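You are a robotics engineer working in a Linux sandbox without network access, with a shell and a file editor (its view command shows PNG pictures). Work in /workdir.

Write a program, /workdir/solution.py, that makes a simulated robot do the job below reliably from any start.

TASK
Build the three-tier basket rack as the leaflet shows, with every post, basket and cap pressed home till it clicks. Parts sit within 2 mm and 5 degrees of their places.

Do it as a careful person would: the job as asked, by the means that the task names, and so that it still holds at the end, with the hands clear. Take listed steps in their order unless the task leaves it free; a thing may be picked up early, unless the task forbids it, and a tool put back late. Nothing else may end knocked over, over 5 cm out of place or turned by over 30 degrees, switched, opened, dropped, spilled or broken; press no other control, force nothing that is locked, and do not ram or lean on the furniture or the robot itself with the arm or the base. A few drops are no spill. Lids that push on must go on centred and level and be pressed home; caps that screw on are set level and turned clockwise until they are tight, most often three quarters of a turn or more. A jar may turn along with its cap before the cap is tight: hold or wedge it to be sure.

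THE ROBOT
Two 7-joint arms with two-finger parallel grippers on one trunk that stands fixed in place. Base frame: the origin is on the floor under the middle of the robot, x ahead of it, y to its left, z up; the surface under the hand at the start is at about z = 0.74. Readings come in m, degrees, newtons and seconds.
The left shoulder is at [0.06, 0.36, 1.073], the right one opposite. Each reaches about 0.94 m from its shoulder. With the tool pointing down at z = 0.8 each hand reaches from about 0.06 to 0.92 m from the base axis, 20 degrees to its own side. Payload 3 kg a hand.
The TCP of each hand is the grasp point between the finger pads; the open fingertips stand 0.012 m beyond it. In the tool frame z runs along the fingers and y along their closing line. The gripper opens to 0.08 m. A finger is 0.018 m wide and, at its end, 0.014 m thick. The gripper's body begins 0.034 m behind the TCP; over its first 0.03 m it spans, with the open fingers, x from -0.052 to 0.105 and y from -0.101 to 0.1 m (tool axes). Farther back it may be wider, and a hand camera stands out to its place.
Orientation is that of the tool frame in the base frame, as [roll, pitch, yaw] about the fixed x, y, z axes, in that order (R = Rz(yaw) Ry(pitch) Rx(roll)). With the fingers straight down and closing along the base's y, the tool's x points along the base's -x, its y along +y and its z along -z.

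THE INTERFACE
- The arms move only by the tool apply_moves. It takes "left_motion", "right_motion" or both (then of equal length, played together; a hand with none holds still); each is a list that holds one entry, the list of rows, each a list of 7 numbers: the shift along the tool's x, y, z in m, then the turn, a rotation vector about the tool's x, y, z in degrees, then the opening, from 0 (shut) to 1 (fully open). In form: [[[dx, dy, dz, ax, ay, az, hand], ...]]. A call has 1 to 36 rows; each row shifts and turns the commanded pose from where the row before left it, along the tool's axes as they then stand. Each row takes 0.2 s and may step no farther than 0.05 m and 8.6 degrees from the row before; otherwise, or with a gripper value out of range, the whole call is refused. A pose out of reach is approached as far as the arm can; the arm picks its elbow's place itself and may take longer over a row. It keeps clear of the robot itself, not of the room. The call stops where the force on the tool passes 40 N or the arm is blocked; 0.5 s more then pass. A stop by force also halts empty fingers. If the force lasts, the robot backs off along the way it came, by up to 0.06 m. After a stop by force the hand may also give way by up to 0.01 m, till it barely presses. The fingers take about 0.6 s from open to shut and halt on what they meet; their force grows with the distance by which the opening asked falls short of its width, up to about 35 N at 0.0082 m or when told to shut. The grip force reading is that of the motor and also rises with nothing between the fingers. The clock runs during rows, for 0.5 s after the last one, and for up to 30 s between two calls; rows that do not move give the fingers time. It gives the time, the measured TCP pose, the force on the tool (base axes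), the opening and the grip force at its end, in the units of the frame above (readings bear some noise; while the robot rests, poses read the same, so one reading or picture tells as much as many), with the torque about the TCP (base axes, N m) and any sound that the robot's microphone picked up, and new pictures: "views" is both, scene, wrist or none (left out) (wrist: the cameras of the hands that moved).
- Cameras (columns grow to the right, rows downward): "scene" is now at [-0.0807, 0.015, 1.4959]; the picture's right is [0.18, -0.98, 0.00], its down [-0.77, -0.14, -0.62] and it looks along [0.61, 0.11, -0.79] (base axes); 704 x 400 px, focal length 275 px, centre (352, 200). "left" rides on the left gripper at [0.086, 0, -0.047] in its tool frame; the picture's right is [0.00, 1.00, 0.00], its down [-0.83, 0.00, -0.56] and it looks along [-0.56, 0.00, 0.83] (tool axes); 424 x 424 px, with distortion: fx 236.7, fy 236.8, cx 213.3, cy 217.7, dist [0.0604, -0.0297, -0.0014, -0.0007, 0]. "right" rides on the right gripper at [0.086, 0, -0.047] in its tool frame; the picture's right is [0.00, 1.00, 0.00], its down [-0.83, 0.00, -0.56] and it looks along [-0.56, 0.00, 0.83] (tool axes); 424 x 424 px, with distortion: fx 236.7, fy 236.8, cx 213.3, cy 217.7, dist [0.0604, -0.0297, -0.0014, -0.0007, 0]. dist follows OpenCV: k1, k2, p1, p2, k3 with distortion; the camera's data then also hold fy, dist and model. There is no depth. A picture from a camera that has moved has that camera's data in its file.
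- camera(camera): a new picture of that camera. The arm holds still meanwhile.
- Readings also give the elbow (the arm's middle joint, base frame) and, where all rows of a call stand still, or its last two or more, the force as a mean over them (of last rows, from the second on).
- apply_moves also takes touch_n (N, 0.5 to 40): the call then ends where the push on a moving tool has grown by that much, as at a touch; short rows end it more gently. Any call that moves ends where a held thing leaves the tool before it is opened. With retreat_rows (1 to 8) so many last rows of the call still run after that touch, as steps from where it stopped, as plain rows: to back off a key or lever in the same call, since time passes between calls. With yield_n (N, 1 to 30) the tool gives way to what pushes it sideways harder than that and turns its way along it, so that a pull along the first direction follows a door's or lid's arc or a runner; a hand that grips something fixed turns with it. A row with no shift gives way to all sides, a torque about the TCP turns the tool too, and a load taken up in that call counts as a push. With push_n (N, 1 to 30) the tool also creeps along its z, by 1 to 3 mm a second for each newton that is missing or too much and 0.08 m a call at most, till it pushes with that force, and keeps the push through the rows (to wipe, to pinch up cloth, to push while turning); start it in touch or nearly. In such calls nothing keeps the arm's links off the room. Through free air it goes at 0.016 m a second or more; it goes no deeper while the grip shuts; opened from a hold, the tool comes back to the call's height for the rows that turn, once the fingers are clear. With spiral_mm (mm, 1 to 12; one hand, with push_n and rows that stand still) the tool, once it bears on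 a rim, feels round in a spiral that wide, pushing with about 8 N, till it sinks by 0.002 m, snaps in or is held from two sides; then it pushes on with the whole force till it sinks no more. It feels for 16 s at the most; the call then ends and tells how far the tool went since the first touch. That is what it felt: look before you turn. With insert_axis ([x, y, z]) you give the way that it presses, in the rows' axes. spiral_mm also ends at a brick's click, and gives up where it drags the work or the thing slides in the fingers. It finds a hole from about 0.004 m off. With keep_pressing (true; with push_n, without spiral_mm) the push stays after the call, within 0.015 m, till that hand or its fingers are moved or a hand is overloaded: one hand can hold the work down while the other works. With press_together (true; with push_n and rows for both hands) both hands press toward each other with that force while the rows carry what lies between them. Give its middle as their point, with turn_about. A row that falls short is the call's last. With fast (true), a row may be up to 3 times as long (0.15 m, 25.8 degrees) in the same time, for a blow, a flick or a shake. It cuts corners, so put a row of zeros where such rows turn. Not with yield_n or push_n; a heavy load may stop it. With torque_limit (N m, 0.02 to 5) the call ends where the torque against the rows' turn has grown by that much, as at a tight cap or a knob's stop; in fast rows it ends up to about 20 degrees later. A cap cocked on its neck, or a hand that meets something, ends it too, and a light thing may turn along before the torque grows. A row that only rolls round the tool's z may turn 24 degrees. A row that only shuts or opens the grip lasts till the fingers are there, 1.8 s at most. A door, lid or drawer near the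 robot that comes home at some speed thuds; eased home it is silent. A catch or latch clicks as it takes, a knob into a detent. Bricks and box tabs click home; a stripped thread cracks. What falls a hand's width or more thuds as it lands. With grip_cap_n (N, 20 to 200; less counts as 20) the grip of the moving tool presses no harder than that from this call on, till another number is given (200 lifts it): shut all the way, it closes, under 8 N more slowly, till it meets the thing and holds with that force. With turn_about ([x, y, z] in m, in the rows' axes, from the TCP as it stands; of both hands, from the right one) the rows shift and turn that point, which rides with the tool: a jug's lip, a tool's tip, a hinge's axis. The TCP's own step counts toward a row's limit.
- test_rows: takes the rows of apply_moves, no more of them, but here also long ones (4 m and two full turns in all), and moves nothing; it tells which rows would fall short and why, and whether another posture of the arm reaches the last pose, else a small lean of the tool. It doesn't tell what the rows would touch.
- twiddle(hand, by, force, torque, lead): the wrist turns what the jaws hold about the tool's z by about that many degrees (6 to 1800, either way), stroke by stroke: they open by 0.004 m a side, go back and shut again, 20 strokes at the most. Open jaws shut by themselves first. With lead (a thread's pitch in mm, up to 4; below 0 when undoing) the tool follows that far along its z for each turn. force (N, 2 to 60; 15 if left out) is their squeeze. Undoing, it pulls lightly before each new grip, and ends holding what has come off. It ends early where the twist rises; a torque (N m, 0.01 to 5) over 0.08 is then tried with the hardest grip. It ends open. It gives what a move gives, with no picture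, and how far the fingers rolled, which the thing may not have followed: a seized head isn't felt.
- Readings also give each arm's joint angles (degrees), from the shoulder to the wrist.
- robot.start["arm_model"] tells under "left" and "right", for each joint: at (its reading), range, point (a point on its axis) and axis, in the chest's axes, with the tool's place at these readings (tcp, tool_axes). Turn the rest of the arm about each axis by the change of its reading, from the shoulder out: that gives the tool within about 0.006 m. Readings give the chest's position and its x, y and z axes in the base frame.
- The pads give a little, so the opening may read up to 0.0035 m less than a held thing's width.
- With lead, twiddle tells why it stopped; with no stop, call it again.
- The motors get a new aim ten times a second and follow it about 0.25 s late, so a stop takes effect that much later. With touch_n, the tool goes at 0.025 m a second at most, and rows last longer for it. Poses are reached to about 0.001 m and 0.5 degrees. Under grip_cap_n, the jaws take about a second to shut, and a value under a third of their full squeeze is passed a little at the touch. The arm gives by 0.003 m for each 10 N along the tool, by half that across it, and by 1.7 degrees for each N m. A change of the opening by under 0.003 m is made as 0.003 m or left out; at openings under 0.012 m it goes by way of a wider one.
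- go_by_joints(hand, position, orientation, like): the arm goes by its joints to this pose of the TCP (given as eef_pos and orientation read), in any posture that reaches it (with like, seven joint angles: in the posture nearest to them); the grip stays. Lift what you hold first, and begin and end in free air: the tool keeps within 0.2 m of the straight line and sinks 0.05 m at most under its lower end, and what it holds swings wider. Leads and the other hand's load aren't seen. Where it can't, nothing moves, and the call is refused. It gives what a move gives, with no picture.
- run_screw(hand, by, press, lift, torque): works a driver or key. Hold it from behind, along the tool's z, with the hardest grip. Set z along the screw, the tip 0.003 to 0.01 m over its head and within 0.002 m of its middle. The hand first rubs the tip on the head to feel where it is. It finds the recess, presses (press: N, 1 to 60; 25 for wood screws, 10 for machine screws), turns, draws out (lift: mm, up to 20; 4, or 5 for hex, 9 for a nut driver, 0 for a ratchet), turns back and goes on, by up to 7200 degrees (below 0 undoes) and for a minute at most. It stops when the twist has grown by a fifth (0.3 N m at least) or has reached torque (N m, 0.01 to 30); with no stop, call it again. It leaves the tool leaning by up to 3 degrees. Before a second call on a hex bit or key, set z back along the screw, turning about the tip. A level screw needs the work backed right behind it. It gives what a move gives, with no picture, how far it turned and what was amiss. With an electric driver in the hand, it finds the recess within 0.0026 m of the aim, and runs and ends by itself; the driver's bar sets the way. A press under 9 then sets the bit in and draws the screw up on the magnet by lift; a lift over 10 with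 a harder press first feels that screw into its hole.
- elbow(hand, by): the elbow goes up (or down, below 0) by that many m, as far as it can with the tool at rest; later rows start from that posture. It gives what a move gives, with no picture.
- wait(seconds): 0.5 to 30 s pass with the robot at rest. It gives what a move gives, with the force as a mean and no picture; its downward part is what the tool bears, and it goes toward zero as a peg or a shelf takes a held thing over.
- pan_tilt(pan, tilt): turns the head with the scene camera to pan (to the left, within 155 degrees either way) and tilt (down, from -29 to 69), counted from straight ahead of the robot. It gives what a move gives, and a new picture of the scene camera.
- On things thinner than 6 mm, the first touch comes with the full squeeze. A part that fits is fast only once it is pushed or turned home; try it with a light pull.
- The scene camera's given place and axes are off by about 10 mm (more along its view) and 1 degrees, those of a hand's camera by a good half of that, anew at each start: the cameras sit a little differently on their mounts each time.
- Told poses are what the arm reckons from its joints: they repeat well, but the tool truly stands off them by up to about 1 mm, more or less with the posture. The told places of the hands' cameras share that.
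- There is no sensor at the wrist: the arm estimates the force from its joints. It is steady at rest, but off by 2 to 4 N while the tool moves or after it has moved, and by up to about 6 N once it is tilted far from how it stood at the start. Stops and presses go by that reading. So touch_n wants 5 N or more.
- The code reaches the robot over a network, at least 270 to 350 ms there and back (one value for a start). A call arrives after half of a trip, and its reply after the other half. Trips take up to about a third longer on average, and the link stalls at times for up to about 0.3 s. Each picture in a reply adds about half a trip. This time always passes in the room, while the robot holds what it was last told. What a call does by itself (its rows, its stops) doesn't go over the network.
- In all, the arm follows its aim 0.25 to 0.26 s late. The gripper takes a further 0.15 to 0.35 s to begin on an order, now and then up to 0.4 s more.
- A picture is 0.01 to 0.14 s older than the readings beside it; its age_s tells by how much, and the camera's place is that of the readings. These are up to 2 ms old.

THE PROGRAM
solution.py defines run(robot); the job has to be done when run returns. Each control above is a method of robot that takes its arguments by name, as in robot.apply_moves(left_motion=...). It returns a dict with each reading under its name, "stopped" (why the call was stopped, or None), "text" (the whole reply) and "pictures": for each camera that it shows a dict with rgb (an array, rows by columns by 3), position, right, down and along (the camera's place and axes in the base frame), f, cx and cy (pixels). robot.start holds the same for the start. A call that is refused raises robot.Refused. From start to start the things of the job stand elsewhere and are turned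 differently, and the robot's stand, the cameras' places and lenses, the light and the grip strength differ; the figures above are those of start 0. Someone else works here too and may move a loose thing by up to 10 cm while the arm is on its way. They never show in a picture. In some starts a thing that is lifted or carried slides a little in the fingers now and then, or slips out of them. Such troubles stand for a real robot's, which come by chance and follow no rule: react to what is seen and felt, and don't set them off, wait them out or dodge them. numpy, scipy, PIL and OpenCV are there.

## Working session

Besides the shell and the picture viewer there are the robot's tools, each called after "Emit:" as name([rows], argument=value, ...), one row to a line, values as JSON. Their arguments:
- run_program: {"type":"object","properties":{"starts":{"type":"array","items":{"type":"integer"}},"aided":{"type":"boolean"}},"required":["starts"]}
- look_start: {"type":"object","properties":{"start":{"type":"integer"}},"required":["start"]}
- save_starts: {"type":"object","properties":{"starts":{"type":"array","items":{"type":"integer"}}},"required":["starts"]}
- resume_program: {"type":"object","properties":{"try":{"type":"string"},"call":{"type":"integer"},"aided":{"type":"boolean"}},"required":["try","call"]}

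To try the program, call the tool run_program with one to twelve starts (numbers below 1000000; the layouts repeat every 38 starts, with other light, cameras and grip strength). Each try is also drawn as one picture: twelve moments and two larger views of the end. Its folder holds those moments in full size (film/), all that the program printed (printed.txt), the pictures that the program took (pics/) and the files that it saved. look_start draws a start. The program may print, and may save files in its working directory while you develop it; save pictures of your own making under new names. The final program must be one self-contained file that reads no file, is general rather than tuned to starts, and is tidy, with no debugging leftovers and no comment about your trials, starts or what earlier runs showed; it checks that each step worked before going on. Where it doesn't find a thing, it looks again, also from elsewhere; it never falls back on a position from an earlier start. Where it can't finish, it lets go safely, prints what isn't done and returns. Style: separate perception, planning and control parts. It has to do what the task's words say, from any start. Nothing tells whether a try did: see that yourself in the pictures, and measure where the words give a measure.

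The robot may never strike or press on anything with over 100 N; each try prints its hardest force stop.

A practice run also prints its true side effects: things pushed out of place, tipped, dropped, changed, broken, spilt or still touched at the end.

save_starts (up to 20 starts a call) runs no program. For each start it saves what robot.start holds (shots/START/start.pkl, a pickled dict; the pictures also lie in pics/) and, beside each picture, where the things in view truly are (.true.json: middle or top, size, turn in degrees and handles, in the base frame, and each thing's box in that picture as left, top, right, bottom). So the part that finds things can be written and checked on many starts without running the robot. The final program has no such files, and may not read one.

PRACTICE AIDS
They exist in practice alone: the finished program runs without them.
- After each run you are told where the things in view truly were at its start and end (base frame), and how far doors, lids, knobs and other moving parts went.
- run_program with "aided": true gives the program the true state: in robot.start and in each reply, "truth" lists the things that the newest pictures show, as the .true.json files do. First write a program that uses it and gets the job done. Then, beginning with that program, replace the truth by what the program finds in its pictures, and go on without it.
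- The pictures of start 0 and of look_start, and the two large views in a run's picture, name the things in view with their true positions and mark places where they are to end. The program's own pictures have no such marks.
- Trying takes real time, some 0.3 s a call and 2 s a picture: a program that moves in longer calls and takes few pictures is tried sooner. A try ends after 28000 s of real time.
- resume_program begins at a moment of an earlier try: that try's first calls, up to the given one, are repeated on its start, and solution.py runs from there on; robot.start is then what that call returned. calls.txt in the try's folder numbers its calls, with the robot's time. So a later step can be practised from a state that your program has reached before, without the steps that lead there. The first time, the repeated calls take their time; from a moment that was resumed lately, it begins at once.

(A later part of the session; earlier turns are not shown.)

```bash
cd /workdir/dev; cat src/20_reach.py src/21_room.py src/22_plans.py | head -c 29000
```

```text
# ======================================================================================
# Planning
# ======================================================================================

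SHORTEST_STRETCH, LONGEST_STRETCH = 0.185, 0.705
EASY_STRETCH = 0.23             # nearer to the shoulder than this, the elbow has to swing aside
WORK_WIDTH = 0.55               # the hands stay this near the middle between the boards
HOVER = 0.07                    # how far short of a grasp the last look is taken
PEEK_HEIGHT = 0.05              # at this height over its home a basket's floor clears the posts
CARRY_HEIGHT = 0.065            # the least height of a carried part over the table
CLIMB = 0.06                    # the most that a route rises in each of its steps
MOST_ACROSS = 0.23              # how far past the middle an arm may work
CAP_ROOM = 0.09                 # a cap nearer than this to the rack is hard to pick up
SETTING_LEANS = (-20, 42)       # how far the tool can lean with its fingers at the table

# Where the tool's point is put: below a post's top, and above the other parts' own frames.
POST_GRIP, CAP_GRIP, STEM_GRIP, DIVIDER_GRIP, RIM_GRIP = 0.012, 0.0235, 0.004, 0.040, 0.0425
WIDTHS = {'post': 0.0162, 'cap': 0.0205, 'stem': 0.0132, 'divider': 0.0015, 'rim': 0.014}
STANDARD_HOLDS = {kind: inverse(tool_pose(height * UP)) for kind, height in
                  (('post', POST_LENGTH - POST_GRIP), ('cap', CAP_GRIP), ('divider', DIVIDER_GRIP))}


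def wrist_middle(arm, pose):
    """The tool yaw at which the wrist's last joint is in the middle of its range."""
    x, y = pose[:2, 3] - SHOULDERS[arm][:2]
    return np.degrees(np.arctan2(y, x)) - 45 * SIDES[arm]


def wrist_angles(arm, pose):
    """Yaw, lean and roll, with the yaw counted the way round that the wrist can turn."""
    angles = tool_angles(pose)
    middle = wrist_middle(arm, pose) if np.hypot(*angles[1:]) < 60 else 0.0
    angles[0] = middle + wrap(angles[0] - middle)
    return angles


def stretch(arm, pose):
    """The distance from the shoulder to the wrist."""
    along = pose[:3, 2]
    wrist = pose[:3, 3] - 0.207 * along - SHOULDERS[arm]
    return np.linalg.norm(wrist - 0.088 * unit(wrist - along * (wrist @ along)))


def elbow_swing(arm, pose, elbow):
    """How far the elbow stands outward of the upright plane through shoulder and wrist."""
    wrist = transform(pose, (0, 0, -0.207)) - SHOULDERS[arm]
    return SIDES[arm] * unit(np.cross(UP, wrist)) @ (elbow - SHOULDERS[arm])


def reach_margin(arm, pose):
    """How much farther the arm could go at this pose; negative where it cannot get there."""
    distance = stretch(arm, pose)
    spare_turn = 150 - abs(wrap(tool_angles(pose)[0] - wrist_middle(arm, pose)))
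    return min(LONGEST_STRETCH - distance, distance - SHORTEST_STRETCH, spare_turn * 0.003)


def within_reach(arm, pose, *reached):
    """The pose, moved level toward or away from the shoulder as far as the arm demands.

    The arm is taken to manage whatever stretch it has at the poses in `reached`.
    """
    known = [stretch(arm, other) for other in reached]
    shortest, longest = min([EASY_STRETCH, *known]) - 0.002, max([LONGEST_STRETCH, *known]) + 0.002
    for _ in range(4):
        distance = stretch(arm, pose)
        excess = distance - np.clip(distance, shortest, longest)
        pose = shifted(pose, excess * unit((SHOULDERS[arm] - pose[:3, 3]) * [1, 1, 0]))
    return pose


def hand_boxes(opening):
    """The hand as boxes in the tool frame, (low, high); the two finger ends come first."""
    half = opening / 2
    return np.array([((-0.009, half, -0.012), (0.009, half + 0.014, FINGERTIP)),
                     ((-0.009, -half - 0.014, -0.012), (0.009, -half, FINGERTIP)),
                     ((-0.011, half + 0.004, -0.034), (0.011, half + 0.026, -0.014)),
                     ((-0.011, -half - 0.026, -0.034), (0.011, -half - 0.004, -0.014)),
                     ((-0.035, -0.102, -0.11), (0.035, 0.102, -0.034)),
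                     ((-0.052, -0.05, -0.11), (0.105, 0.05, -0.034)),
                     ((-0.06, -0.06, -0.26), (0.06, 0.06, -0.11))])


def box_distance(boxes, tool, points, ample=0.03):
    """The least distance between the points and boxes that ride on the tool; negative inside."""
    local = tool[:3, :3].T @ (points - tool[:3, 3]).T
    low, high = boxes.transpose(1, 2, 0)[..., None]
    local = local[:, ((local > low.min(1) - ample) & (local < high.max(1) + ample)).all(0)]
    beyond = np.maximum(low - local[:, None], local[:, None] - high)
    distance = np.sqrt((np.maximum(beyond, 0) ** 2).sum(0)) + np.minimum(beyond.max(0), 0)
    return distance.min(initial=ample)


def clearance(arm, tool, opening, points, load=None):
    """The room left around the hand, its load and the forearm."""
    boxes = hand_boxes(opening)
    if load is not None:
        boxes = np.vstack([boxes, [[load.points().min(0), load.points().max(0)]]])
    wrist = transform(tool, (0, 0, -0.207))
    toward_elbow = unit(unit(SHOULDERS[arm] - wrist) + 0.2 * UP)
    forearm = wrist + np.outer((0.088, 0.17, 0.25), toward_elbow)
    high = points[points[:, 2] > wrist[2] - 0.12]
    return min(box_distance(boxes, tool, points),
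               np.linalg.norm(high[:, None] - forearm, axis=2).min(initial=1.0) - 0.07)


def height_over_ground(world, tool, boxes):
    corners = transform(tool, np.vstack([box(low, high) for low, high in boxes]))
    return (corners[:, 2] - world.ground(corners, 0.003)).min()


def pose_cost(world, arm, tool, opening, points, least_room=0.003):
    """How cramped and strained the arm is at a pose; infinite where it cannot be."""
    reach = reach_margin(arm, tool)
    aside = transform(tool, [(0, 0, 0), (0, 0, -0.2)])[:, 1] - world.middle[1]
    if reach < 0 or np.abs(aside).max() > WORK_WIDTH \
            or height_over_ground(world, tool, hand_boxes(opening)[2:]) < 0.003:
        return np.inf
    room = clearance(arm, tool, opening, points)
    if room < least_room:
        return np.inf
    across = max(0.0, -SIDES[arm] * aside[0])
    folded = stretch(arm, shifted(tool, 0.03 * UP)) < EASY_STRETCH
    return (2 * (1 - ramp(room, 0, 0.02)) ** 2 + 1 - ramp(reach, 0, 0.05) + 16 * folded
            + 3 * across + (np.inf if across > MOST_ACROSS else 10 * max(0.0, across - 0.15)))


def tool_path(arm, start, goal, step=0.042, turn=7.5, pivot=(0, 0, 0)):
    """Evenly spaced poses up to the goal, along which the pivot goes straight."""
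    ends = [wrist_angles(arm, pose) for pose in (start, goal)]
    points = [transform(pose, pivot) for pose in (start, goal)]
    sweep = np.linalg.norm(ends[1] - ends[0])
    length = np.linalg.norm(points[1] - points[0]) + np.radians(sweep) * np.linalg.norm(pivot)
    count = max(1, int(np.ceil(length / step)), int(np.ceil(sweep / turn)))
    poses = [tool_pose(points[0] + u * (points[1] - points[0]), *(ends[0] + u * (ends[1] - ends[0])))
             @ frame(-np.asarray(pivot)) for u in np.arange(1, count + 1) / count]
    return [within_reach(arm, pose, start, goal) for pose in poses]


def plan_route(world, arm, start, goal, opening, load, pivot):
    """Waypoints that pass over everything on the way. A load is carried no higher than need be."""
    points = world.obstacles() if world.boards else np.zeros((0, 3))
    track = [start, *tool_path(arm, start, goal, 0.04, 7.5, pivot)]

    def raised(pose, z):
        return within_reach(arm, at_height(pose, z), pose, start, goal)

    def free_height(pose):
        z = world.table + CARRY_HEIGHT + load.points()[:, 2].max() if load else \
            max(pose[2, 3], world.table + (0.135 if world.boards else 0.22))
        while z < world.table + 0.42 and clearance(arm, raised(pose, z), opening, points, load) < 0.025:
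            z += 0.015
        return z

    heights = ndimage.maximum_filter([free_height(pose) for pose in track], 3)
    heights[[0, -1]] = np.maximum(heights[[0, -1]], (start[2, 3], goal[2, 3]))
    steps = np.arange(len(track))
    heights = (heights - CLIMB * np.abs(steps[:, None] - steps)).max(1)
    waypoints = [start, *map(raised, track, heights), goal]
    return [pose for before, pose in zip(waypoints, waypoints[1:])
            if not np.allclose(before, pose, atol=1e-5)] or [goal]


@dataclass
class Grasp:
    """A way to take a part, and what can be done with the part when it is held so."""
    tool: np.ndarray
    opening: float
    width: float
    purpose: str                                        # 'fit', 'hand over' or 'set down'
    cost: float
    arm: str = None


def turned_tools(part, leans, rolls=(0,), turn=0):
    """Tool orientations, at the origin, whose fingers close across the axis of a post or cap."""
    axis = part.pose[:3, 2]
    if abs(axis[2]) > 0.95:
        yaws, rolls = np.arange(-180, 180, 15), (0,)
    else:
        yaws = np.degrees(np.arctan2(axis[1], axis[0])) + turn + np.array([0, 180])
    return [(tool_pose((0, 0, 0), yaw, lean, roll), wrap(yaw), lean)
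            for yaw in yaws for lean in leans for roll in rolls]


def pads_on(world, tool, point, opening):
    """The tool with the middle of its pads on the point, or as near as the ground allows."""
    tool = shifted(tool, point) @ frame((0, 0, -0.003))
    return shifted(tool, max(0.0, 0.002 - height_over_ground(world, tool, hand_boxes(opening)[:2])) * UP)


def righting_lean(axis_in_tool):
    """The tool's lean that stands a held part's axis upright, or upside down if that is nearer."""
    return wrap(np.degrees(np.arctan2(-axis_in_tool[0], axis_in_tool[2])), 180)


def post_grasps(world, part):
    if tilt_of(part.pose) < 15:
        top = transform(part.pose, (POST_LENGTH - POST_GRIP) * UP)
        return [Grasp(shifted(tool, top), 0.036, WIDTHS['post'], 'fit', abs(yaw) / 90)
                for tool, yaw, _ in turned_tools(part, [0])]
    grasps = []
    for (tool, _, lean), along in itertools.product(turned_tools(part, (0, 15, 30, 42, -18)),
                                                    (0.028, 0.044, 0.018, 0.06, 0.08)):
        point = transform(part.pose, along * UP)
        top_is_free = tool[:3, 0] @ part.pose[:3, 2] < -0.9 and along < 0.05 and lean <= 0
        tool = pads_on(world, tool, point, 0.03)
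        shallow = transform(tool, FINGERTIP * UP)[2] - point[2]
        if shallow < 0.004:
            grasps.append(Grasp(tool, 0.03, WIDTHS['post'], 'hand over' if top_is_free and shallow < 0 else 'set down',
                                4 * (not top_is_free) + 8 * (shallow > 0) + abs(lean) / 15 + 30 * abs(along - 0.03)))
    return grasps


def cap_grasps(world, part):
    tilt, axis, grasps = tilt_of(part.pose), part.pose[:3, 2], []
    if tilt < 15:
        for tool, yaw, lean in turned_tools(part, (0, 15, 30, 42, -10, -18)):
            tool = shifted(tool, transform(part.pose, CAP_GRIP * UP))
            grasps.append(Grasp(tool, 0.036, WIDTHS['cap'], 'fit' if lean == 0 else 'set down',
                                abs(yaw) / 180 + (lean != 0) * 3 + abs(lean) / 15))
        return grasps
    for tool, _, lean in turned_tools(part, (-18, -9, 0, 10, 20, 30, 40), (0, 8, -8)):
        seen_from_tool = tool[:3, :3].T @ axis
        needed = righting_lean(seen_from_tool)
        left_over = abs(needed - np.clip(needed, *SETTING_LEANS))
        wrong_way_up = (seen_from_tool[2] > 0) != (tilt > 110)
        cost = (9 if wrong_way_up else left_over / 10) + abs(lean) / 60 + 4 * (tilt > 110) \
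            + abs(tool_angles(tool)[2]) / 4
        grasps.append(Grasp(pads_on(world, tool, transform(part.pose, 0.016 * UP), 0.036),
                            0.036, WIDTHS['cap'], 'set down', cost))
    if tilt < 110:
        grasps += [Grasp(pads_on(world, tool, part.middle, 0.04), 0.04, 0.0225, 'set down', 14)
                   for tool, _, _ in turned_tools(part, (0, 20, -15), turn=90)]
    else:
        for tool, yaw, _ in turned_tools(part, (0, 180 - tilt) if tilt < 165 else (0,)):
            if tool[:3, 2] @ axis > 0.96:
                tool = shifted(tool, part.pose[:3, 3]) @ frame((0, 0, -STEM_GRIP))
                grasps.append(Grasp(tool, 0.030, WIDTHS['stem'], 'hand over', abs(yaw) / 180))
    return grasps


def divider_grasps(world, part):
    top = transform(part.pose, DIVIDER_GRIP * UP)
    return [Grasp(tool_pose(top, yaw), 0.022, WIDTHS['divider'], 'fit', abs(wrap(yaw + 60 * np.sign(top[1]))) / 180)
            for yaw in yaw_of(part.pose) + np.array([0, 180])]


def basket_grasps(world, part):
    """Near the middle of a long side: deep over its sloping wall or, in a cramped place, by its rim."""
    grasps = []
    for wall, yaw, along in itertools.product((1, -1), (0, 180), (0, 0.012, -0.012)):
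        for lean in (0, 10, -10, 20, -20):
            by_rim = tool_pose((along, wall * RIM_MIDDLE, RIM_GRIP + abs(lean) * 5e-5), yaw, lean)
            by_wall = frame((along, wall * WALL_MIDDLE[0], WALL_MIDDLE[1]), (-wall * np.radians(WALL_SLOPE), 0, 0)) \
                @ tool_pose((0, 0, 0), yaw, lean)
            cost = abs(lean) / 12 + abs(along) * 30
            grasps += [Grasp(part.pose @ by_wall, 0.036, WIDTHS['rim'], 'fit', cost),
                       Grasp(part.pose @ by_rim, 0.032, WIDTHS['rim'], 'fit', cost + 3)]
    return grasps


def rate_grasps(world, part, arms, without=()):
    """The possible grasps of a part by these arms, the best first."""
    choices = {'post': post_grasps, 'cap': cap_grasps, 'divider': divider_grasps}.get(part.kind, basket_grasps)
    points, own, rated = world.obstacles([part, *without]), part.points(), []
    points = points[np.abs(points - part.middle).max(1) < 0.45]
    for grasp, arm in itertools.product(choices(world, part), arms):
        cost = pose_cost(world, arm, grasp.tool, grasp.opening, points)
        if np.isfinite(cost) and box_distance(hand_boxes(grasp.opening)[4:], grasp.tool, own) > 0.005:
            rated.append(replace(grasp, cost=grasp.cost + cost, arm=arm))
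    return sorted(rated, key=lambda grasp: grasp.cost)


def basket_placing(arm, held, target):
    """The tool pose that puts a held basket on the target, either way round, and its cost."""
    tools = [target @ level_frame((0, 0, 0), turn) @ inverse(held) for turn in (0, 180)]
    reach, tool = max(((min(reach_margin(arm, tool), reach_margin(arm, shifted(tool, 0.05 * UP))), tool)
                       for tool in tools), key=lambda item: item[0])
    return tool, 2 * (1 - ramp(reach, 0, 0.06)) if reach > 0 else np.inf


def plan_basket_grasp(world, part, target, without=()):
    """The best grasp from which the basket can also be put on the target, or None."""
    rated = [(grasp.cost + basket_placing(grasp.arm, inverse(grasp.tool) @ part.pose, target)[1], grasp)
             for grasp in rate_grasps(world, part, SIDES, without)]
    cost, grasp = min(rated, key=lambda item: item[0], default=(np.inf, None))
    return grasp if np.isfinite(cost) else None


def plan_rack_place(world):
    """A place between the boards where both arms reach the rack and have room beside it."""
    middle = world.middle
    tall = np.vstack([part.points() for part in world.parts('post') + world.parts('divider')] + [world.scenery])
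    baskets = np.vstack([part.points() for part in world.parts('pink') + world.parts('yellow')] + [world.scenery])
    caps = np.array([part.middle for part in world.parts('cap')]).reshape(-1, 3)
    hemmed_in = np.array([not rate_grasps(world, cap, SIDES) for cap in world.parts('cap')])
    outline_points = np.pad(box(-BASKET_HALF, BASKET_HALF), ((0, 0), (0, 1)))
    choices = []
    for x, y in itertools.product(np.arange(max(0.35, world.front_edge + 0.105), 0.78, 0.015),
                                  middle[1] + np.arange(-0.04, 0.041, 0.01)):
        pose = level_frame((x, y, world.table + FOOT_HEIGHT), 90)
        tops = [tool_pose(socket + 0.28 * UP) for socket in transform(pose, SOCKETS)]
        reach = np.array([[reach_margin(arm, top) for arm in SIDES] for top in tops])
        to_caps, to_baskets = footprint_distance(pose, caps), footprint_distance(pose, baskets).min(initial=1.0)
        cost = (40 * np.maximum(0.03 - reach.max(1), 0).sum() + 0.3 * (reach < 0).sum()
                + 100 * max(0.0, world.board_depth(transform(pose, outline_points)).max() + 0.015)
                + 40 * max(0.0, 0.09 - footprint_distance(pose, tall).min(initial=1.0))
                + 100 * max(0.0, 0.03 - to_baskets) + 100 * (to_baskets < 0.012)
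                + 0.7 * (to_caps < CAP_ROOM).sum() + 200 * np.maximum(0.06 - to_caps, 0) @ hemmed_in
                + 5 * abs(y - middle[1]) + abs(x - 0.5) + 20 * max(0.0, 0.42 - x))
        choices.append((cost, pose))
    log('site cost', min(choice[0] for choice in choices))  #DBG
    return min(choices, key=lambda choice: choice[0])[1]


def plan_fitting(world, arm, kind, held, place):
    """The tool pose at which a held part is home, with the camera over the basket: (cost, pose)."""
    seat = world.seat(kind, place)
    inward = -20 * np.sign(seat[1, 3] - world.rack[1, 3])
    choices = []
    for turn in (0, 180) if kind == 'divider' else np.arange(0, 360, 10):
        tool = seat @ level_frame((0, 0, 0), turn) @ inverse(held)
        reach = min(reach_margin(arm, tool), reach_margin(arm, shifted(tool, 0.04 * UP)))
        cost = abs(wrap(tool_angles(tool)[0] - inward)) / 90 + 1 - ramp(reach, 0, 0.03)
        choices.append((cost if reach > 0 else np.inf, tool))
    return min(choices, key=lambda choice: choice[0])


def best_place(world, arm, kind, held):
    """The open socket or slot that this arm should fill next, and its cost: own side first."""
    choices = [(np.inf, None)]
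    for place in world.open_places(kind):
        x, y = world.seat(kind, place)[:2, 3] - world.rack[:2, 3]
        cost = plan_fitting(world, arm, kind, held, place)[0]
        own_side = y * SIDES[arm] > 0
        choices.append((0.1 * cost - x if own_side else cost + 5 + x, place))
    return min(choices, key=lambda choice: choice[0])


def facing_view(divider):
    """An arm, and its tool pose for a look at the face of a standing divider."""
    arm = max(SIDES, key=lambda arm: SIDES[arm] * divider.middle[1])
    return arm, tool_pose(divider.pose[:3, 3] + 0.125 * UP, wrap(yaw_of(divider.pose) + 90, 180))


def plan_inspection(world, spot):
    """An arm and two tool poses from which it sees a spot unhidden, or None."""
    target = spot + MIDDLES['cap']
    points = world.obstacles()
    points = points[np.abs(points - target).max(1) < 0.45]
    screens = cKDTree(points[points[:, 2] > spot[2] + 0.027])
    least_height = 0.11 if 'post' in world.missing() else 0.09
    stands = [(0.02, least_height), (0.02, 0.13), (-0.04, 0.13), (0.07, 0.13), (0.12, 0.13), (0.05, 0.2), (0.05, 0.27)]
    choices = []
    for arm, yaw, (ahead, above) in itertools.product(SIDES, np.arange(-180, 180, 20), stands):
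        tool = tool_pose(target, yaw) @ frame((ahead, 0, -above))
        cost = pose_cost(world, arm, tool, 0.06, points, least_room=0.01)
        if np.isfinite(cost):
            sight_line = target + np.outer(np.linspace(-0.12, 1, 30), transform(tool, CAMERA_PLACE) - target)
            hidden = 1 - ramp(screens.query(sight_line)[0].min(), 0.005, 0.025)
            floor_behind = sight_line[0, 0] - 0.02 < world.front_edge
            choices.append((cost + 4 * hidden + 2 * floor_behind + 8 * above + abs(yaw) / 300
                            + 10 * abs(ahead - 0.02), arm, yaw, tool))
    pairs = [(first[0] + second[0], first[1], [first[3], second[3]])
             for first, second in itertools.combinations(choices, 2)
             if first[1] == second[1] and 55 < abs(wrap(first[2] - second[2])) < 125]
    return min(pairs, key=lambda pair: pair[0])[1:] if pairs else None


def hiding_places(world):
    """Spots that pictures from high above show badly: in the baskets, and under their rims."""
    nooks = [(0, 0, 0), (0, 0.07, 0), (0, -0.07, 0), (0.112, 0, 0), (-0.112, 0, 0)]
    points = [point for basket in world.open_baskets()[::-1] for point in transform(basket, nooks)]
    return [np.r_[point[:2], world.ground(point)] for point in points]


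def clear_spots(world, arm, load, next_arms):
    """Flat, bare spots on which the arm could put its load for one of the next arms, each with a cost."""
    rack = world.rack if world.tiers else world.site
    spots = plane_grid(MAP_LOW, MAP_HIGH, 0.015, world.table).reshape(-1, 3)
    radius = 0.035 * (load.kind != 'cap' and abs(load.pose[2, 2]) < 0.7)
    flat = cv2.erode(world.bare.astype(np.uint8), np.ones((17, 17)))
    depth, to_edge = world.board_depth(spots), spots[:, 0] - world.front_edge - radius
    to_rack = np.minimum(footprint_distance(rack, spots), footprint_distance(world.site, spots)) - radius
    room = cKDTree(world.obstacles()[:, :2]).query(spots[:, :2])[0] - radius
    usable = (((depth > 0.025 + radius) | ((depth < -0.02 - radius) & (map_values(flat, spots) > 0.99)))
              & (to_edge > 0.04) & (spots[:, 0] < world.back_edge - 0.03) & (room > 0.025)
              & (to_rack > (CAP_ROOM + 0.012 if world.tiers < 3 else 0.05)))

    def margin(name, spot):
        aside = spot[1] - world.middle[1]
        return min(reach_margin(name, tool_pose(spot + 0.05 * UP)), WORK_WIDTH - 0.02 - abs(aside),
                   MOST_ACROSS - 0.01 + SIDES[name] * aside)

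    reach = np.full(len(spots), -1.0)
    reach[usable] = [min(margin(arm, spot), max(margin(other, spot) for other in next_arms)) for spot in spots[usable]]
    costs = (3 * (1 - ramp(room, 0.03, 0.09)) + 3 * (1 - ramp(reach, 0, 0.1)) + 2 * (1 - ramp(to_edge, 0.045, 0.1))
             + 3 * (1 - ramp(to_rack, 0.05, 0.2)) + 3 * np.linalg.norm(spots - rack[:3, 3], axis=1))
    return sorted(zip(costs[reach > 0], spots[reach > 0]), key=lambda item: item[0])


def plan_setting_down(world, arm, load):
    """A tool pose that puts the load, upright if it can, on a clear spot from where it can be fitted."""
    points, axis = world.obstacles(), load.pose[:3, 2]
    next_arms = fitting_arms(world, load.kind) or list(SIDES)
    if abs(axis[1]) > 0.5:
        leans = [0.0]
    elif load.kind == 'cap' or abs(righting_lean(axis)) < 15:
        leans = np.clip(righting_lean(axis), *SETTING_LEANS) * np.array([1, 0.7, 0])
    else:
        leans = [np.clip(wrap(righting_lean(axis) + 90, 180), *SETTING_LEANS)]
    spots = clear_spots(world, arm, load, next_arms) or clear_spots(world, arm, load, [arm])
    for lean in leans:
        choices = []
        for tried, (spot_cost, spot) in enumerate(spots[:300]):
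            if tried >= 25 and choices:
                break
            for yaw in np.arange(-180, 180, 30):
                tool = tool_pose((0, 0, 0), yaw, lean)
                body = transform(tool, np.vstack(load.bodies()))
                tool = shifted(tool, np.r_[spot[:2] - transform(tool, load.middle)[:2], world.ground(spot) - body[:, 2].min()])
                cost = pose_cost(world, arm, tool, 0.036, points, least_room=0.008)
                if np.isfinite(cost):
                    choices.append((cost + spot_cost + abs(wrap(yaw + 45 * SIDES[arm])) / 180, tool))
        choices.sort(key=lambda choice: choice[0])
        for _, tool in choices[:20]:
            if rate_grasps(world, Part(load.kind, tool @ load.pose), next_arms):
                return tool
        if choices:
            return choices[0][1]
    return None


def plan_lift(world, arm, tool, load):
    """Waypoints that lift a load that was just gripped, drawing it out first if it lies under a rim."""
    if load.kind in COLOURS or abs((tool @ load.pose)[2, 2]) > 0.7:
        return [shifted(tool, 0.025 * UP)]
    points = world.obstacles()
    overhead = points[points[:, 2] > transform(tool, load.points())[:, 2].max() + 0.005]
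    shifts = [np.zeros(3)] + [reach * np.array([np.cos(a), np.sin(a), 0])
                              for reach in (0.02, 0.04) for a in np.arange(8) * np.pi / 4]
    shift = max(shifts, key=lambda shift: min(0.003, clearance(arm, shifted(tool, shift + 0.025 * UP), 0.016, overhead, load))
                - 0.01 * np.linalg.norm(shift))
    return [shifted(tool, shift + height * UP) for height in (0.004, 0.025)]


def plan_hand_over(world, giver, load):
    """Tool poses of both hands, with the top of the giver's load pointing at the other hand."""
    side = SIDES[giver]
    taker = tool_pose((0.5, -0.02 * side, world.table + 0.41), -90 * side, 90)
    part = taker @ STANDARD_HOLDS[load.kind]
    tools = [part @ level_frame((0, 0, 0), turn) @ inverse(load.pose) for turn in np.arange(0, 360, 2)]
    return max(tools, key=lambda tool: tool[2, 0] - tool[2, 2]), taker


def fitting_arms(world, kind):
    """The arms that reach an open place for this kind of part; both, if its turn has not come."""
    if kind != world.next_kind() or kind in COLOURS:
        return list(SIDES)
    return [arm for arm in SIDES if np.isfinite(best_place(world, arm, kind, STANDARD_HOLDS[kind])[0])]


def plan_grasp(world, part):
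    """The grasp that brings a part nearest to being fitted, or None."""
    if part.kind in COLOURS:
        return plan_basket_grasp(world, part, world.next_tier())
    grasps = rate_grasps(world, part, SIDES)
    if part.kind == world.next_kind():
        costs = {arm: best_place(world, arm, part.kind, STANDARD_HOLDS[part.kind])[0] for arm in SIDES}
        grasps = [replace(grasp, cost=grasp.cost + min(10, costs[grasp.arm] if grasp.purpose == 'fit' else 10))
                  for grasp in grasps]
    return min(grasps, key=lambda grasp: grasp.cost, default=None)


def follow_grasp(world, part, planned):
    """The grasp nearest to the planned one for the part's renewed pose; None if that is far off."""
    choices = [(*difference(grasp.tool, planned.tool), grasp) for grasp in rate_grasps(world, part, [planned.arm])]
    return min((choice for choice in choices if choice[0] < 0.025 and choice[1] < 12),
               key=lambda choice: choice[0] + 0.002 * choice[1], default=[None])[-1]


def choose_part(world, kind):
    """The loose part to take next: an easy one, but first those that are in the way of later steps."""
    for part in world.loose:
        if world.in_a_basket(part) or (in_the_way(world, part) and plan_grasp(world, part)):
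            return part
    parts = world.parts(kind)
    if kind in COLOURS:
        return next(iter(parts), None)
    ahead = [plan_basket_grasp(world, basket, world.next_tier(), parts) for basket in world.parts('pink')]

    def cost(part):
        grasp = plan_grasp(world, part)
        aloofness = sum(8 * min(0.3, np.linalg.norm(part.middle - later.tool[:3, 3])) for later in ahead if later)
        aloofness += 50 * min(0.15, footprint_distance(world.rack, part.middle)) * (world.tiers == 1)
        return (grasp.cost if grasp else 50) + aloofness

    return min(parts, key=cost, default=None)


def in_the_way(world, part):
    """Whether a cap will be hard to get at once the rack has grown, or a post has strayed from its holder."""
    if part.kind == 'cap':
        return world.tiers < 3 and footprint_distance(world.site, part.middle) < CAP_ROOM
    holders = np.vstack([transform(board, BOARD_POSTS) for board in world.boards])
    return part.kind == 'post' == world.next_kind() and np.linalg.norm(holders - part.pose[:3, 3], axis=1).min() > 0.012


def between_the_pads(load):
    """A gripped post's or cap's pose in the tool frame, once the flat pads have lined it up."""
    axis = load.pose[:3, 2]
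    return centred(load.kind, load.middle * [1, 0, 1], unit(axis * [1, abs(axis[1]) > 0.7, 1]))


def refit(world, load, place, tool):
    """The tool pose nearest to the given one at which the load is home."""
    seat = world.seat(load.kind, place)
    turn = yaw_of(inverse(seat) @ tool @ load.pose)
    if load.kind == 'divider':
        turn -= wrap(turn, 180)
    return seat @ level_frame((0, 0, 0), turn) @ inverse(load.pose)


def likeliest_offset(misses):
    """Where to feel for a socket next, from where it was seen, after these offsets have missed it."""
    grid = plane_grid((-0.006, -0.006), (0.006, 0.006), 0.0002)
    belief = (1 + (np.linalg.norm(grid, axis=2) / 0.0018) ** 2) ** -3
    for miss in misses:
        belief *= 0.05 + ramp(np.linalg.norm(grid[..., :2] - miss, axis=2), 0.0005, 0.001)
    return grid.reshape(-1, 3)[blur(belief, 2.5).argmax()]


def off_slot(world, slot, pose):
    """How far to the side of its slots the worse end of a divider is."""
    ends = transform(inverse(world.seat('divider', slot)) @ pose, [(0.055, 0, 0.025), (-0.055, 0, 0.025)])
    return np.abs(ends[:, 1]).max()


def peeking_pose(home, load):
    """Above a basket's home and to the side, so that the camera also sees the floor below."""
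    return shifted(home, PEEK_HEIGHT * UP + 0.125 * unit(home[:3, :3] @ (load.pose[:3, 3] * [0, 1, 0])) * [1, 1, 0])


def plan_pressing(world, arms):
    """The first arm that can press on the top basket's floor, and its tool pose at the touch."""
    point = tra
```

```bash
cd /workdir/dev; cat src/20_reach.py src/21_room.py src/22_plans.py | tail -c +29001; cat src/00_head.py src/04_shapes.py src/05_world.py
```

```text
nsform(world.rack, (FLOOR_HALF_THICKNESS + FINGERTIP) * UP)
    tool = tool_pose(point, wrap(yaw_of(world.rack) + 90, 180))
    return next((arm for arm in arms if reach_margin(arm, shifted(tool, 0.05 * UP)) > 0.02),
                max(arms, key=lambda arm: reach_margin(arm, tool))), tool


def rack_overviews(world, tool):
    """Poses higher up and to the sides, from which to look for a rack that has gone out of sight."""
    height = min(tool[2, 3] + 0.1, world.table + 0.42)
    return [shifted(at_height(tool, height), shift) for shift in ((0, 0, 0), (-0.08, 0.1, 0), (-0.08, -0.1, 0))]


def parking_pose(world, arm):
    y = world.middle[1] + 0.46 * SIDES[arm] if world.boards else 0.4 * SIDES[arm]
    return tool_pose((0.42, y, world.table + 0.38))


def easy_joints(arm, pose):
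    """Rough joint angles, with the elbow straight up, for a pose like the parking pose."""
    x, y = pose[:2, 3] - SHOULDERS[arm][:2]
    inward = -SIDES[arm] * np.degrees(np.arctan2(y, x))
    return [inward, -35.0, 0.0, 144.0, 0.0, 70.0, inward]


def opening_view(world, arm, attempt):
    """A tool pose that overlooks one side of the table; each attempt takes another."""
    x, y = ((0.52, 0.2), (0.36, 0.28), (0.6, 0.42))[attempt % 3]
    return tool_pose((x, y * SIDES[arm], world.table + 0.38))


def work_area(world, views):
    """The point between the two dividers' places, or None if nothing was found to go by."""
    if world.boards:
        return world.middle[:2]
    found = [rough_basket(views, colour, world.table) for colour in COLOURS[1:]]
    found = [pose[:2, 3] for pose in found if pose is not None]
    if not found:
        return None
    x, y = np.mean(found, 0)
    return np.array([x - 0.21, y if len(found) == 2 else y - 0.3 * np.sign(y)])


def survey_views(world, arm, area, attempt):
    """Tool poses high over one side of the work area, a little different at each attempt."""
    offset = (0.03, 0.0, -0.03)[attempt % 3]
    return [tool_pose((max(0.3, area[0] + x + offset), area[1] + (y + offset) * SIDES[arm], world.table + 0.38), 0, lean)
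            for x, y, lean in ((-0.04, 0.47, 10), (0.15, 0.4, 0), (-0.06, 0.28, 10), (-0.04, 0.08, 10), (0.15, 0.12, 0))]


def calibration_views(arm, basket):
    """Tool poses that look at a basket from different sides."""
    return [within_reach(arm, tool_pose(basket[:3, 3], yaw * SIDES[arm], lean) @ frame((0, 0, -0.17)))
            for yaw, lean in ((40, 15), (0, 0), (-45, 25), (-90, 0), (-120, 25), (-165, 10))]


"""Builds the three-tier basket rack in the order of its leaflet.

Blue basket, four posts, pink basket, four posts, yellow basket, four caps, two dividers.
The file has four parts: geometry, perception, planning and control. Lengths are in metres,
angles in degrees unless they are rotation vectors, and poses are 4 x 4 matrices.
"""
import contextlib
import copy
import itertools
from dataclasses import dataclass, field, replace

import cv2
import numpy as np
from scipy import ndimage
from scipy.optimize import least_squares, minimize
from scipy.spatial import cKDTree
from scipy.spatial.transform import Rotation

# ======================================================================================
# Geometry: the parts, the hand, and poses
# ======================================================================================

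UP = np.array([0.0, 0.0, 1.0])
TABLE_GUESS = 0.74
BOARD_HEIGHT = 0.009

# A basket's frame lies in the middle of its perforated floor, with x along its length.
BASKET_HALF, FLOOR_HALF = np.array([0.116, 0.074]), np.array([0.096, 0.056])
HOLE_PITCH = np.array([0.013464, 0.0132])
HOLE_INDEX = np.array([(i, j) for i in np.arange(13) - 6 for j in np.arange(8) - 3.5
                       if not (i == 0 and abs(j) < 1)])
HOLES = np.column_stack([HOLE_INDEX * HOLE_PITCH, np.zeros(len(HOLE_INDEX))])
SOCKET_HEIGHT = 0.044
SOCKETS = np.array([(x * 0.1044, y * 0.0623, SOCKET_HEIGHT) for x in (1, -1) for y in (1, -1)])
RIM_HEIGHT, RIM_MIDDLE = 0.037, 0.0682
SLOT_OFFSET = 0.0337
WALL_SLOPE, WALL_MIDDLE = 12, (0.0675, 0.0304)          # of a long wall together with its skirt
FLOOR_HALF_THICKNESS = 0.0015
FOOT_HEIGHT = 0.010
TIER_PITCH = 0.088

# Posts and caps have their frame at the tip of the spigot, with z along their axis.
# A profile is a list of (radius, height) rings.
POST_PROFILE = np.array([(0.007, 0.001), (0.007, 0.012), (0.0083, 0.012), (0.0083, 0.088)])
CAP_PROFILE = np.array([(0.0069, 0), (0.0069, 0.010), (0.0107, 0.010), (0.0101, 0.021),
                        (0.007, 0.023), (0.002, 0.024)])
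POST_LENGTH, POST_RADIUS = 0.088, 0.0083
SPIGOTS = {'post': 0.012, 'cap': 0.010}
ON_THE_RIM = {'post': 0.0115, 'cap': 0.0106}            # height over home of a part that misses its socket

# A divider's frame lies in the middle of its lower edge, with x along that edge.
DIVIDER_HEIGHT, DIVIDER_SHOULDER = 0.050, 0.037

# A board's frame lies under the middle of its divider, with x pointing to the row of posts.
BOARD_LOW, BOARD_HIGH = np.array([-0.035, -0.13]), np.array([0.23, 0.13])
BOARD_POSTS = np.array([(0.058, y, 0) for y in (-0.09, -0.03, 0.03, 0.09)])
BOARD_RINGS = np.array([(0.003, y, 0) for y in (-0.105, 0.105)])

SHOULDERS = {'left': np.array([0.06, 0.36, 1.073]), 'right': np.array([0.06, -0.36, 1.073])}
SIDES = {'left': 1, 'right': -1}
FULL_GAP = 0.08
FINGERTIP = 0.012
CAMERA_PLACE = np.array([0.086, 0.0, -0.047])
FINGERS_DOWN = np.diag([-1.0, 1.0, -1.0])


CLOCK = 0  #DBG
import pickle; PICTURES = itertools.count()  #DBG
def plain(x): return [plain(i) for i in x] if isinstance(x, list) else (type(x).__name__, {k: plain(v) for k, v in vars(x).items()}) if hasattr(x, '__dataclass_fields__') else x  #DBG
def dump(tag, views, **data): pickle.dump((CLOCK, tag, [(v.number, v.arm.name, v.arm.mount, v.tool, v.gap) for v in views if v], data), open('events.pkl', 'ab'))  #DBG


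def log(*items):  #DBG
    open('log.txt', 'a').write(' '.join(['%5.0f' % CLOCK, *map(str, items)]) + '\n')  #DBG


def fmt(pose):  #DBG
    a = Rotation.from_matrix(pose[:3, :3]).as_euler('xyz', degrees=True)  #DBG
    return '(%.1f %.1f %.1f | %.1f %.1f %.1f)' % (*(pose[:3, 3] * 1e3), *a)  #DBG


def frame(position=(0, 0, 0), rotvec=(0, 0, 0)):
    pose = np.eye(4)
    pose[:3, :3] = Rotation.from_rotvec(rotvec).as_matrix()
    pose[:3, 3] = position
    return pose


def level_frame(position, yaw):
    return frame(position, np.radians(yaw) * UP)


def axis_frame(position, axis):
    """The frame at position whose z is the given axis."""
    hinge = np.cross(UP, axis)
    sine = np.linalg.norm(hinge)
    return frame(position, np.arctan2(sine, axis[2]) * (hinge / sine if sine > 1e-9 else np.eye(3)[0]))


def transform(pose, points):
    return np.asarray(points, float) @ pose[:3, :3].T + pose[:3, 3]


def inverse(pose):
    return np.linalg.inv(pose)


def shifted(pose, shift):
    """The pose moved by a shift given in the base frame."""
    return frame(shift) @ pose


def at_height(pose, z):
    return shifted(pose, (z - pose[2, 3]) * UP)


def yaw_of(pose):
    return np.degrees(np.arctan2(pose[1, 0], pose[0, 0]))


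def tilt_of(pose):
    return np.degrees(np.arccos(np.clip(pose[2, 2], -1, 1)))


def wrap(angle, period=360):
    return (angle + period / 2) % period - period / 2


def unit(vector):
    return np.asarray(vector, float) / np.linalg.norm(vector, axis=-1, keepdims=True)


def difference(pose, other):
    """Distance and angle between two poses."""
    turn = Rotation.from_matrix(pose[:3, :3].T @ other[:3, :3])
    return np.linalg.norm(pose[:3, 3] - other[:3, 3]), np.degrees(turn.magnitude())


def tool_pose(position, yaw=0.0, lean=0.0, roll=0.0):
    """Fingers down, turned by yaw; a positive lean raises the side of the hand camera."""
    pose = level_frame(position, yaw)
    pose[:3, :3] = pose[:3, :3] @ FINGERS_DOWN
    return pose @ frame(rotvec=np.radians([roll, lean, 0]))


def tool_angles(pose):
    """The yaw, lean and roll that tool_pose takes to give this orientation."""
    _, _, z, w = Rotation.from_matrix(pose[:3, :3] @ FINGERS_DOWN).as_quat()
    yaw = wrap(np.degrees(2 * np.arctan2(z, w)))
    swing = Rotation.from_matrix(tool_pose((0, 0, 0), yaw)[:3, :3].T @ pose[:3, :3])
    roll, lean, _ = swing.as_rotvec(degrees=True)
    return np.array([yaw, lean, roll])


# ======================================================================================
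# Geometry: shapes, and what is known about the table
# ======================================================================================

def box(low, high):
    return np.array(list(itertools.product(*zip(low, high))), float)


def rings(profile, count=24):
    angles = np.arange(count) * 2 * np.pi / count
    return np.array([(r * np.cos(a), r * np.sin(a), z) for r, z in profile for a in angles])


def plate(*edges):
    """A thin upright plate through the given (half width, height) edges."""
    return np.array([(x * half, y, z) for half, z in edges for x in (1, -1) for y in (0.001, -0.001)])


BASKET_HULL = np.vstack([box((-0.116, -0.068, 0.026), (0.116, 0.068, SOCKET_HEIGHT)),
                         box((-0.110, -0.074, 0.026), (0.110, 0.074, SOCKET_HEIGHT)),
                         box((*-FLOOR_HALF, -0.001), (*FLOOR_HALF, 0.0))])

# The convex pieces of each part.
BODIES = {'post': [rings(POST_PROFILE[:2]), rings(POST_PROFILE[2:])],
          'cap': [rings(CAP_PROFILE[:2]), rings(CAP_PROFILE[2:])],
          'cap in ring': [rings([(0.0105, 0), (0.0105, 0.006)]), rings(CAP_PROFILE[2:])],
          'divider': [plate((0.0525, 0), (0.058, DIVIDER_SHOULDER)),
                      plate((0.022, DIVIDER_SHOULDER), (0.016, DIVIDER_HEIGHT))]}
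MIDDLES = {kind: np.vstack(bodies)[:, 2].max() / 2 * UP for kind, bodies in BODIES.items()}


def block(low, high, step=0.008):
    """Points that fill a box."""
    axes = [np.linspace(a, b, int(np.ceil((b - a) / step)) + 1) for a, b in zip(low, high)]
    return np.stack(np.meshgrid(*axes), -1).reshape(-1, 3)


def basket_points():
    points = block((*-BASKET_HALF, 0), (*BASKET_HALF, SOCKET_HEIGHT))
    x, y, z = np.abs(points).T
    points[:, 2] = np.where(x < 0.06, np.minimum(z, RIM_HEIGHT), z)
    return points[(x > 0.1) | (y > 0.06) | (z == 0)]


COLOURS = ('blue', 'pink', 'yellow')
LEAFLET = ['blue'] + 4 * ['post'] + ['pink'] + 4 * ['post'] + ['yellow'] + 4 * ['cap'] + 2 * ['divider']
POINTS = {'post': rings([(POST_RADIUS, z) for z in np.linspace(0, POST_LENGTH, 12)], 6),
          'cap': rings(CAP_PROFILE, 8),
          'divider': block((-0.058, 0, 0), (0.058, 0, DIVIDER_HEIGHT)),
          **dict.fromkeys(COLOURS, basket_points())}
HOLDER_POINTS = np.vstack([rings([(0.011, 0.004), (0.011, 0.011)], 8) + post for post in BOARD_POSTS]
                          + [rings([(0.0105, 0.006)], 8) + ring for ring in BOARD_RINGS]
                          + [block((-0.005, -0.056, 0.004), (0.005, 0.056, 0.011))])


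def footprint_distance(pose, points):
    """The level distance of points from a basket's outline."""
    beyond = np.abs(transform(inverse(pose), points)[..., :2]) - BASKET_HALF
    return np.linalg.norm(np.maximum(beyond, 0), axis=-1)


def name_of(kind):
    return kind + ' basket' if kind in COLOURS else kind


@dataclass(eq=False)
class Part:
    """A post, cap or divider, or a basket, whose kind is its colour."""
    kind: str
    pose: np.ndarray
    inspected: bool = False                             # whether it was seen from close by

    @property
    def middle(self):
        return transform(self.pose, MIDDLES.get(self.kind, 0.02 * UP))

    def points(self):
        return transform(self.pose, POINTS[self.kind])

    def bodies(self):
        return [transform(self.pose, body) for body in BODIES.get(self.kind, [BASKET_HULL])]


@dataclass
class World:
    """What is known about the table."""
    table: float = TABLE_GUESS
    front_edge: float = 0.0
    bare: np.ndarray = None                             # map of where bare wood was seen
    scenery: np.ndarray = None                          # points of things that are not ours
    boards: list = field(default_factory=list)
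    loose: list = field(default_factory=list)
    spots: list = field(default_factory=list)           # pale things that await a closer look
    doubted: list = field(default_factory=list)         # finds that a closer look did not bear out
    site: np.ndarray = None                             # where the rack is to be built
    rack: np.ndarray = None                             # pose of the rack's top basket
    tiers: int = 0
    unpressed: bool = False                             # that basket has not clicked yet
    filled: list = field(default_factory=list)          # that basket's sockets with a post or cap
    slotted: list = field(default_factory=list)         # its slots with a divider

    @property
    def middle(self):
        """The point midway between the places of the two dividers."""
        return np.mean([board[:3, 3] for board in self.boards], 0)

    @property
    def back_edge(self):
        """The x beyond which no parts are looked for."""
        return max(board[0, 3] for board in self.boards) + 0.34

    def within_bounds(self, point):
        """Whether a point lies where parts are looked for."""
        nearest_scenery = np.linalg.norm(self.scenery[:, :2] - point[:2], axis=1).min(initial=1.0)
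        return nearest_scenery > 0.03 and self.front_edge < point[0] < self.back_edge \
            and abs(point[1] - self.middle[1]) < 0.65

    def left_to_do(self):
        """The kinds of the parts that are not home yet, in the leaflet's order."""
        done = max(0, 5 * self.tiers - 4) + len(self.filled) + len(self.slotted) - self.unpressed
        return LEAFLET[done:]

    def next_kind(self):
        return next(iter(self.left_to_do()), None)

    def next_tier(self):
        return shifted(self.rack, TIER_PITCH * UP) if self.tiers else self.site

    def floor_height(self):
        return self.table + FOOT_HEIGHT + (self.tiers - 1) * TIER_PITCH

    def add_tier(self, pose):
        self.tiers, self.filled = self.tiers + 1, []
        self.rack = level_frame((*pose[:2, 3], self.floor_height()), yaw_of(pose))

    def give_up_tier(self):
        """Counts a top basket that will not go home among the loose parts again."""
        self.tiers, self.filled, self.unpressed = self.tiers - 1, list(range(4)), False
        self.loose.append(Part(COLOURS[self.tiers], self.rack))
        self.rack = at_height(self.rack, self.floor_height())

    def parts(self, kind):
        return [part for part in self.loose if part.kind == kind]

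    def missing(self):
        """The kinds of small parts of which fewer are known than are still needed."""
        return [kind for kind in ('post', 'cap', 'divider') if len(self.parts(kind)) < self.left_to_do().count(kind)]

    def in_a_basket(self, part):
        return part.kind not in COLOURS and any(footprint_distance(basket, part.middle) == 0 and part.middle[2] > basket[2, 3] + 0.004
                                                for basket in self.open_baskets())

    def known_at(self, point):
        """Whether a small part that is known already takes up this point."""
        return any(np.linalg.norm(part.points() - point, axis=1).min() < 0.012
                   for part in self.loose + self.rack_parts() if part.kind not in COLOURS)

    def board_depth(self, points):
        """How far inside a board's outline the points are; negative outside."""
        local = [transform(inverse(board), points)[..., :2] for board in self.boards]
        return np.max([np.minimum(xy - BOARD_LOW, BOARD_HIGH - xy).min(-1) for xy in local], 0)

    def open_baskets(self):
        return [part.pose for part in self.loose if part.kind in COLOURS] + [self.rack] * (self.tiers > 0)

    def ground(self, points, margin=0.0):
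        """The height of the table, board or basket floor at the points; the margin widens the latter two."""
        height = self.table + BOARD_HEIGHT * (self.board_depth(points) > -margin)
        for basket in self.open_baskets():
            local = transform(inverse(basket), points)
            height = np.where((np.abs(local[..., :2]) < FLOOR_HALF + margin).all(-1),
                              points[..., 2] - local[..., 2] + FLOOR_HALF_THICKNESS, height)
        return height

    def seat(self, kind, place):
        """The pose of a part that is home in a socket or slot of the top basket."""
        if kind == 'divider':
            return self.rack @ level_frame((place * SLOT_OFFSET, 0, FLOOR_HALF_THICKNESS), 90)
        return self.rack @ frame(SOCKETS[place] - SPIGOTS[kind] * UP)

    def open_places(self, kind):
        if kind == 'divider':
            return [slot for slot in (1, -1) if slot not in self.slotted]
        return [socket for socket in range(4) if socket not in self.filled]

    def rack_parts(self):
        parts = []
        for tier in range(self.tiers):
            below = (tier + 1 - self.tiers) * TIER_PITCH * UP
            parts.append(Part(COLOURS[tier], shifted(self.rack, below)))
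            kind = 'cap' if tier == 2 else 'post'
            sockets = self.filled if tier + 1 == self.tiers else range(4)
            parts += [Part(kind, shifted(self.seat(kind, socket), below)) for socket in sockets]
        return parts + [Part('divider', self.seat('divider', slot)) for slot in self.slotted]

    def obstacles(self, without=()):
        return np.vstack([part.points() for part in self.loose + self.rack_parts() if part not in without]
                         + [transform(board, HOLDER_POINTS) for board in self.boards]
                         + [spot + POINTS['cap'] for spot in self.spots] + [self.scenery])
```

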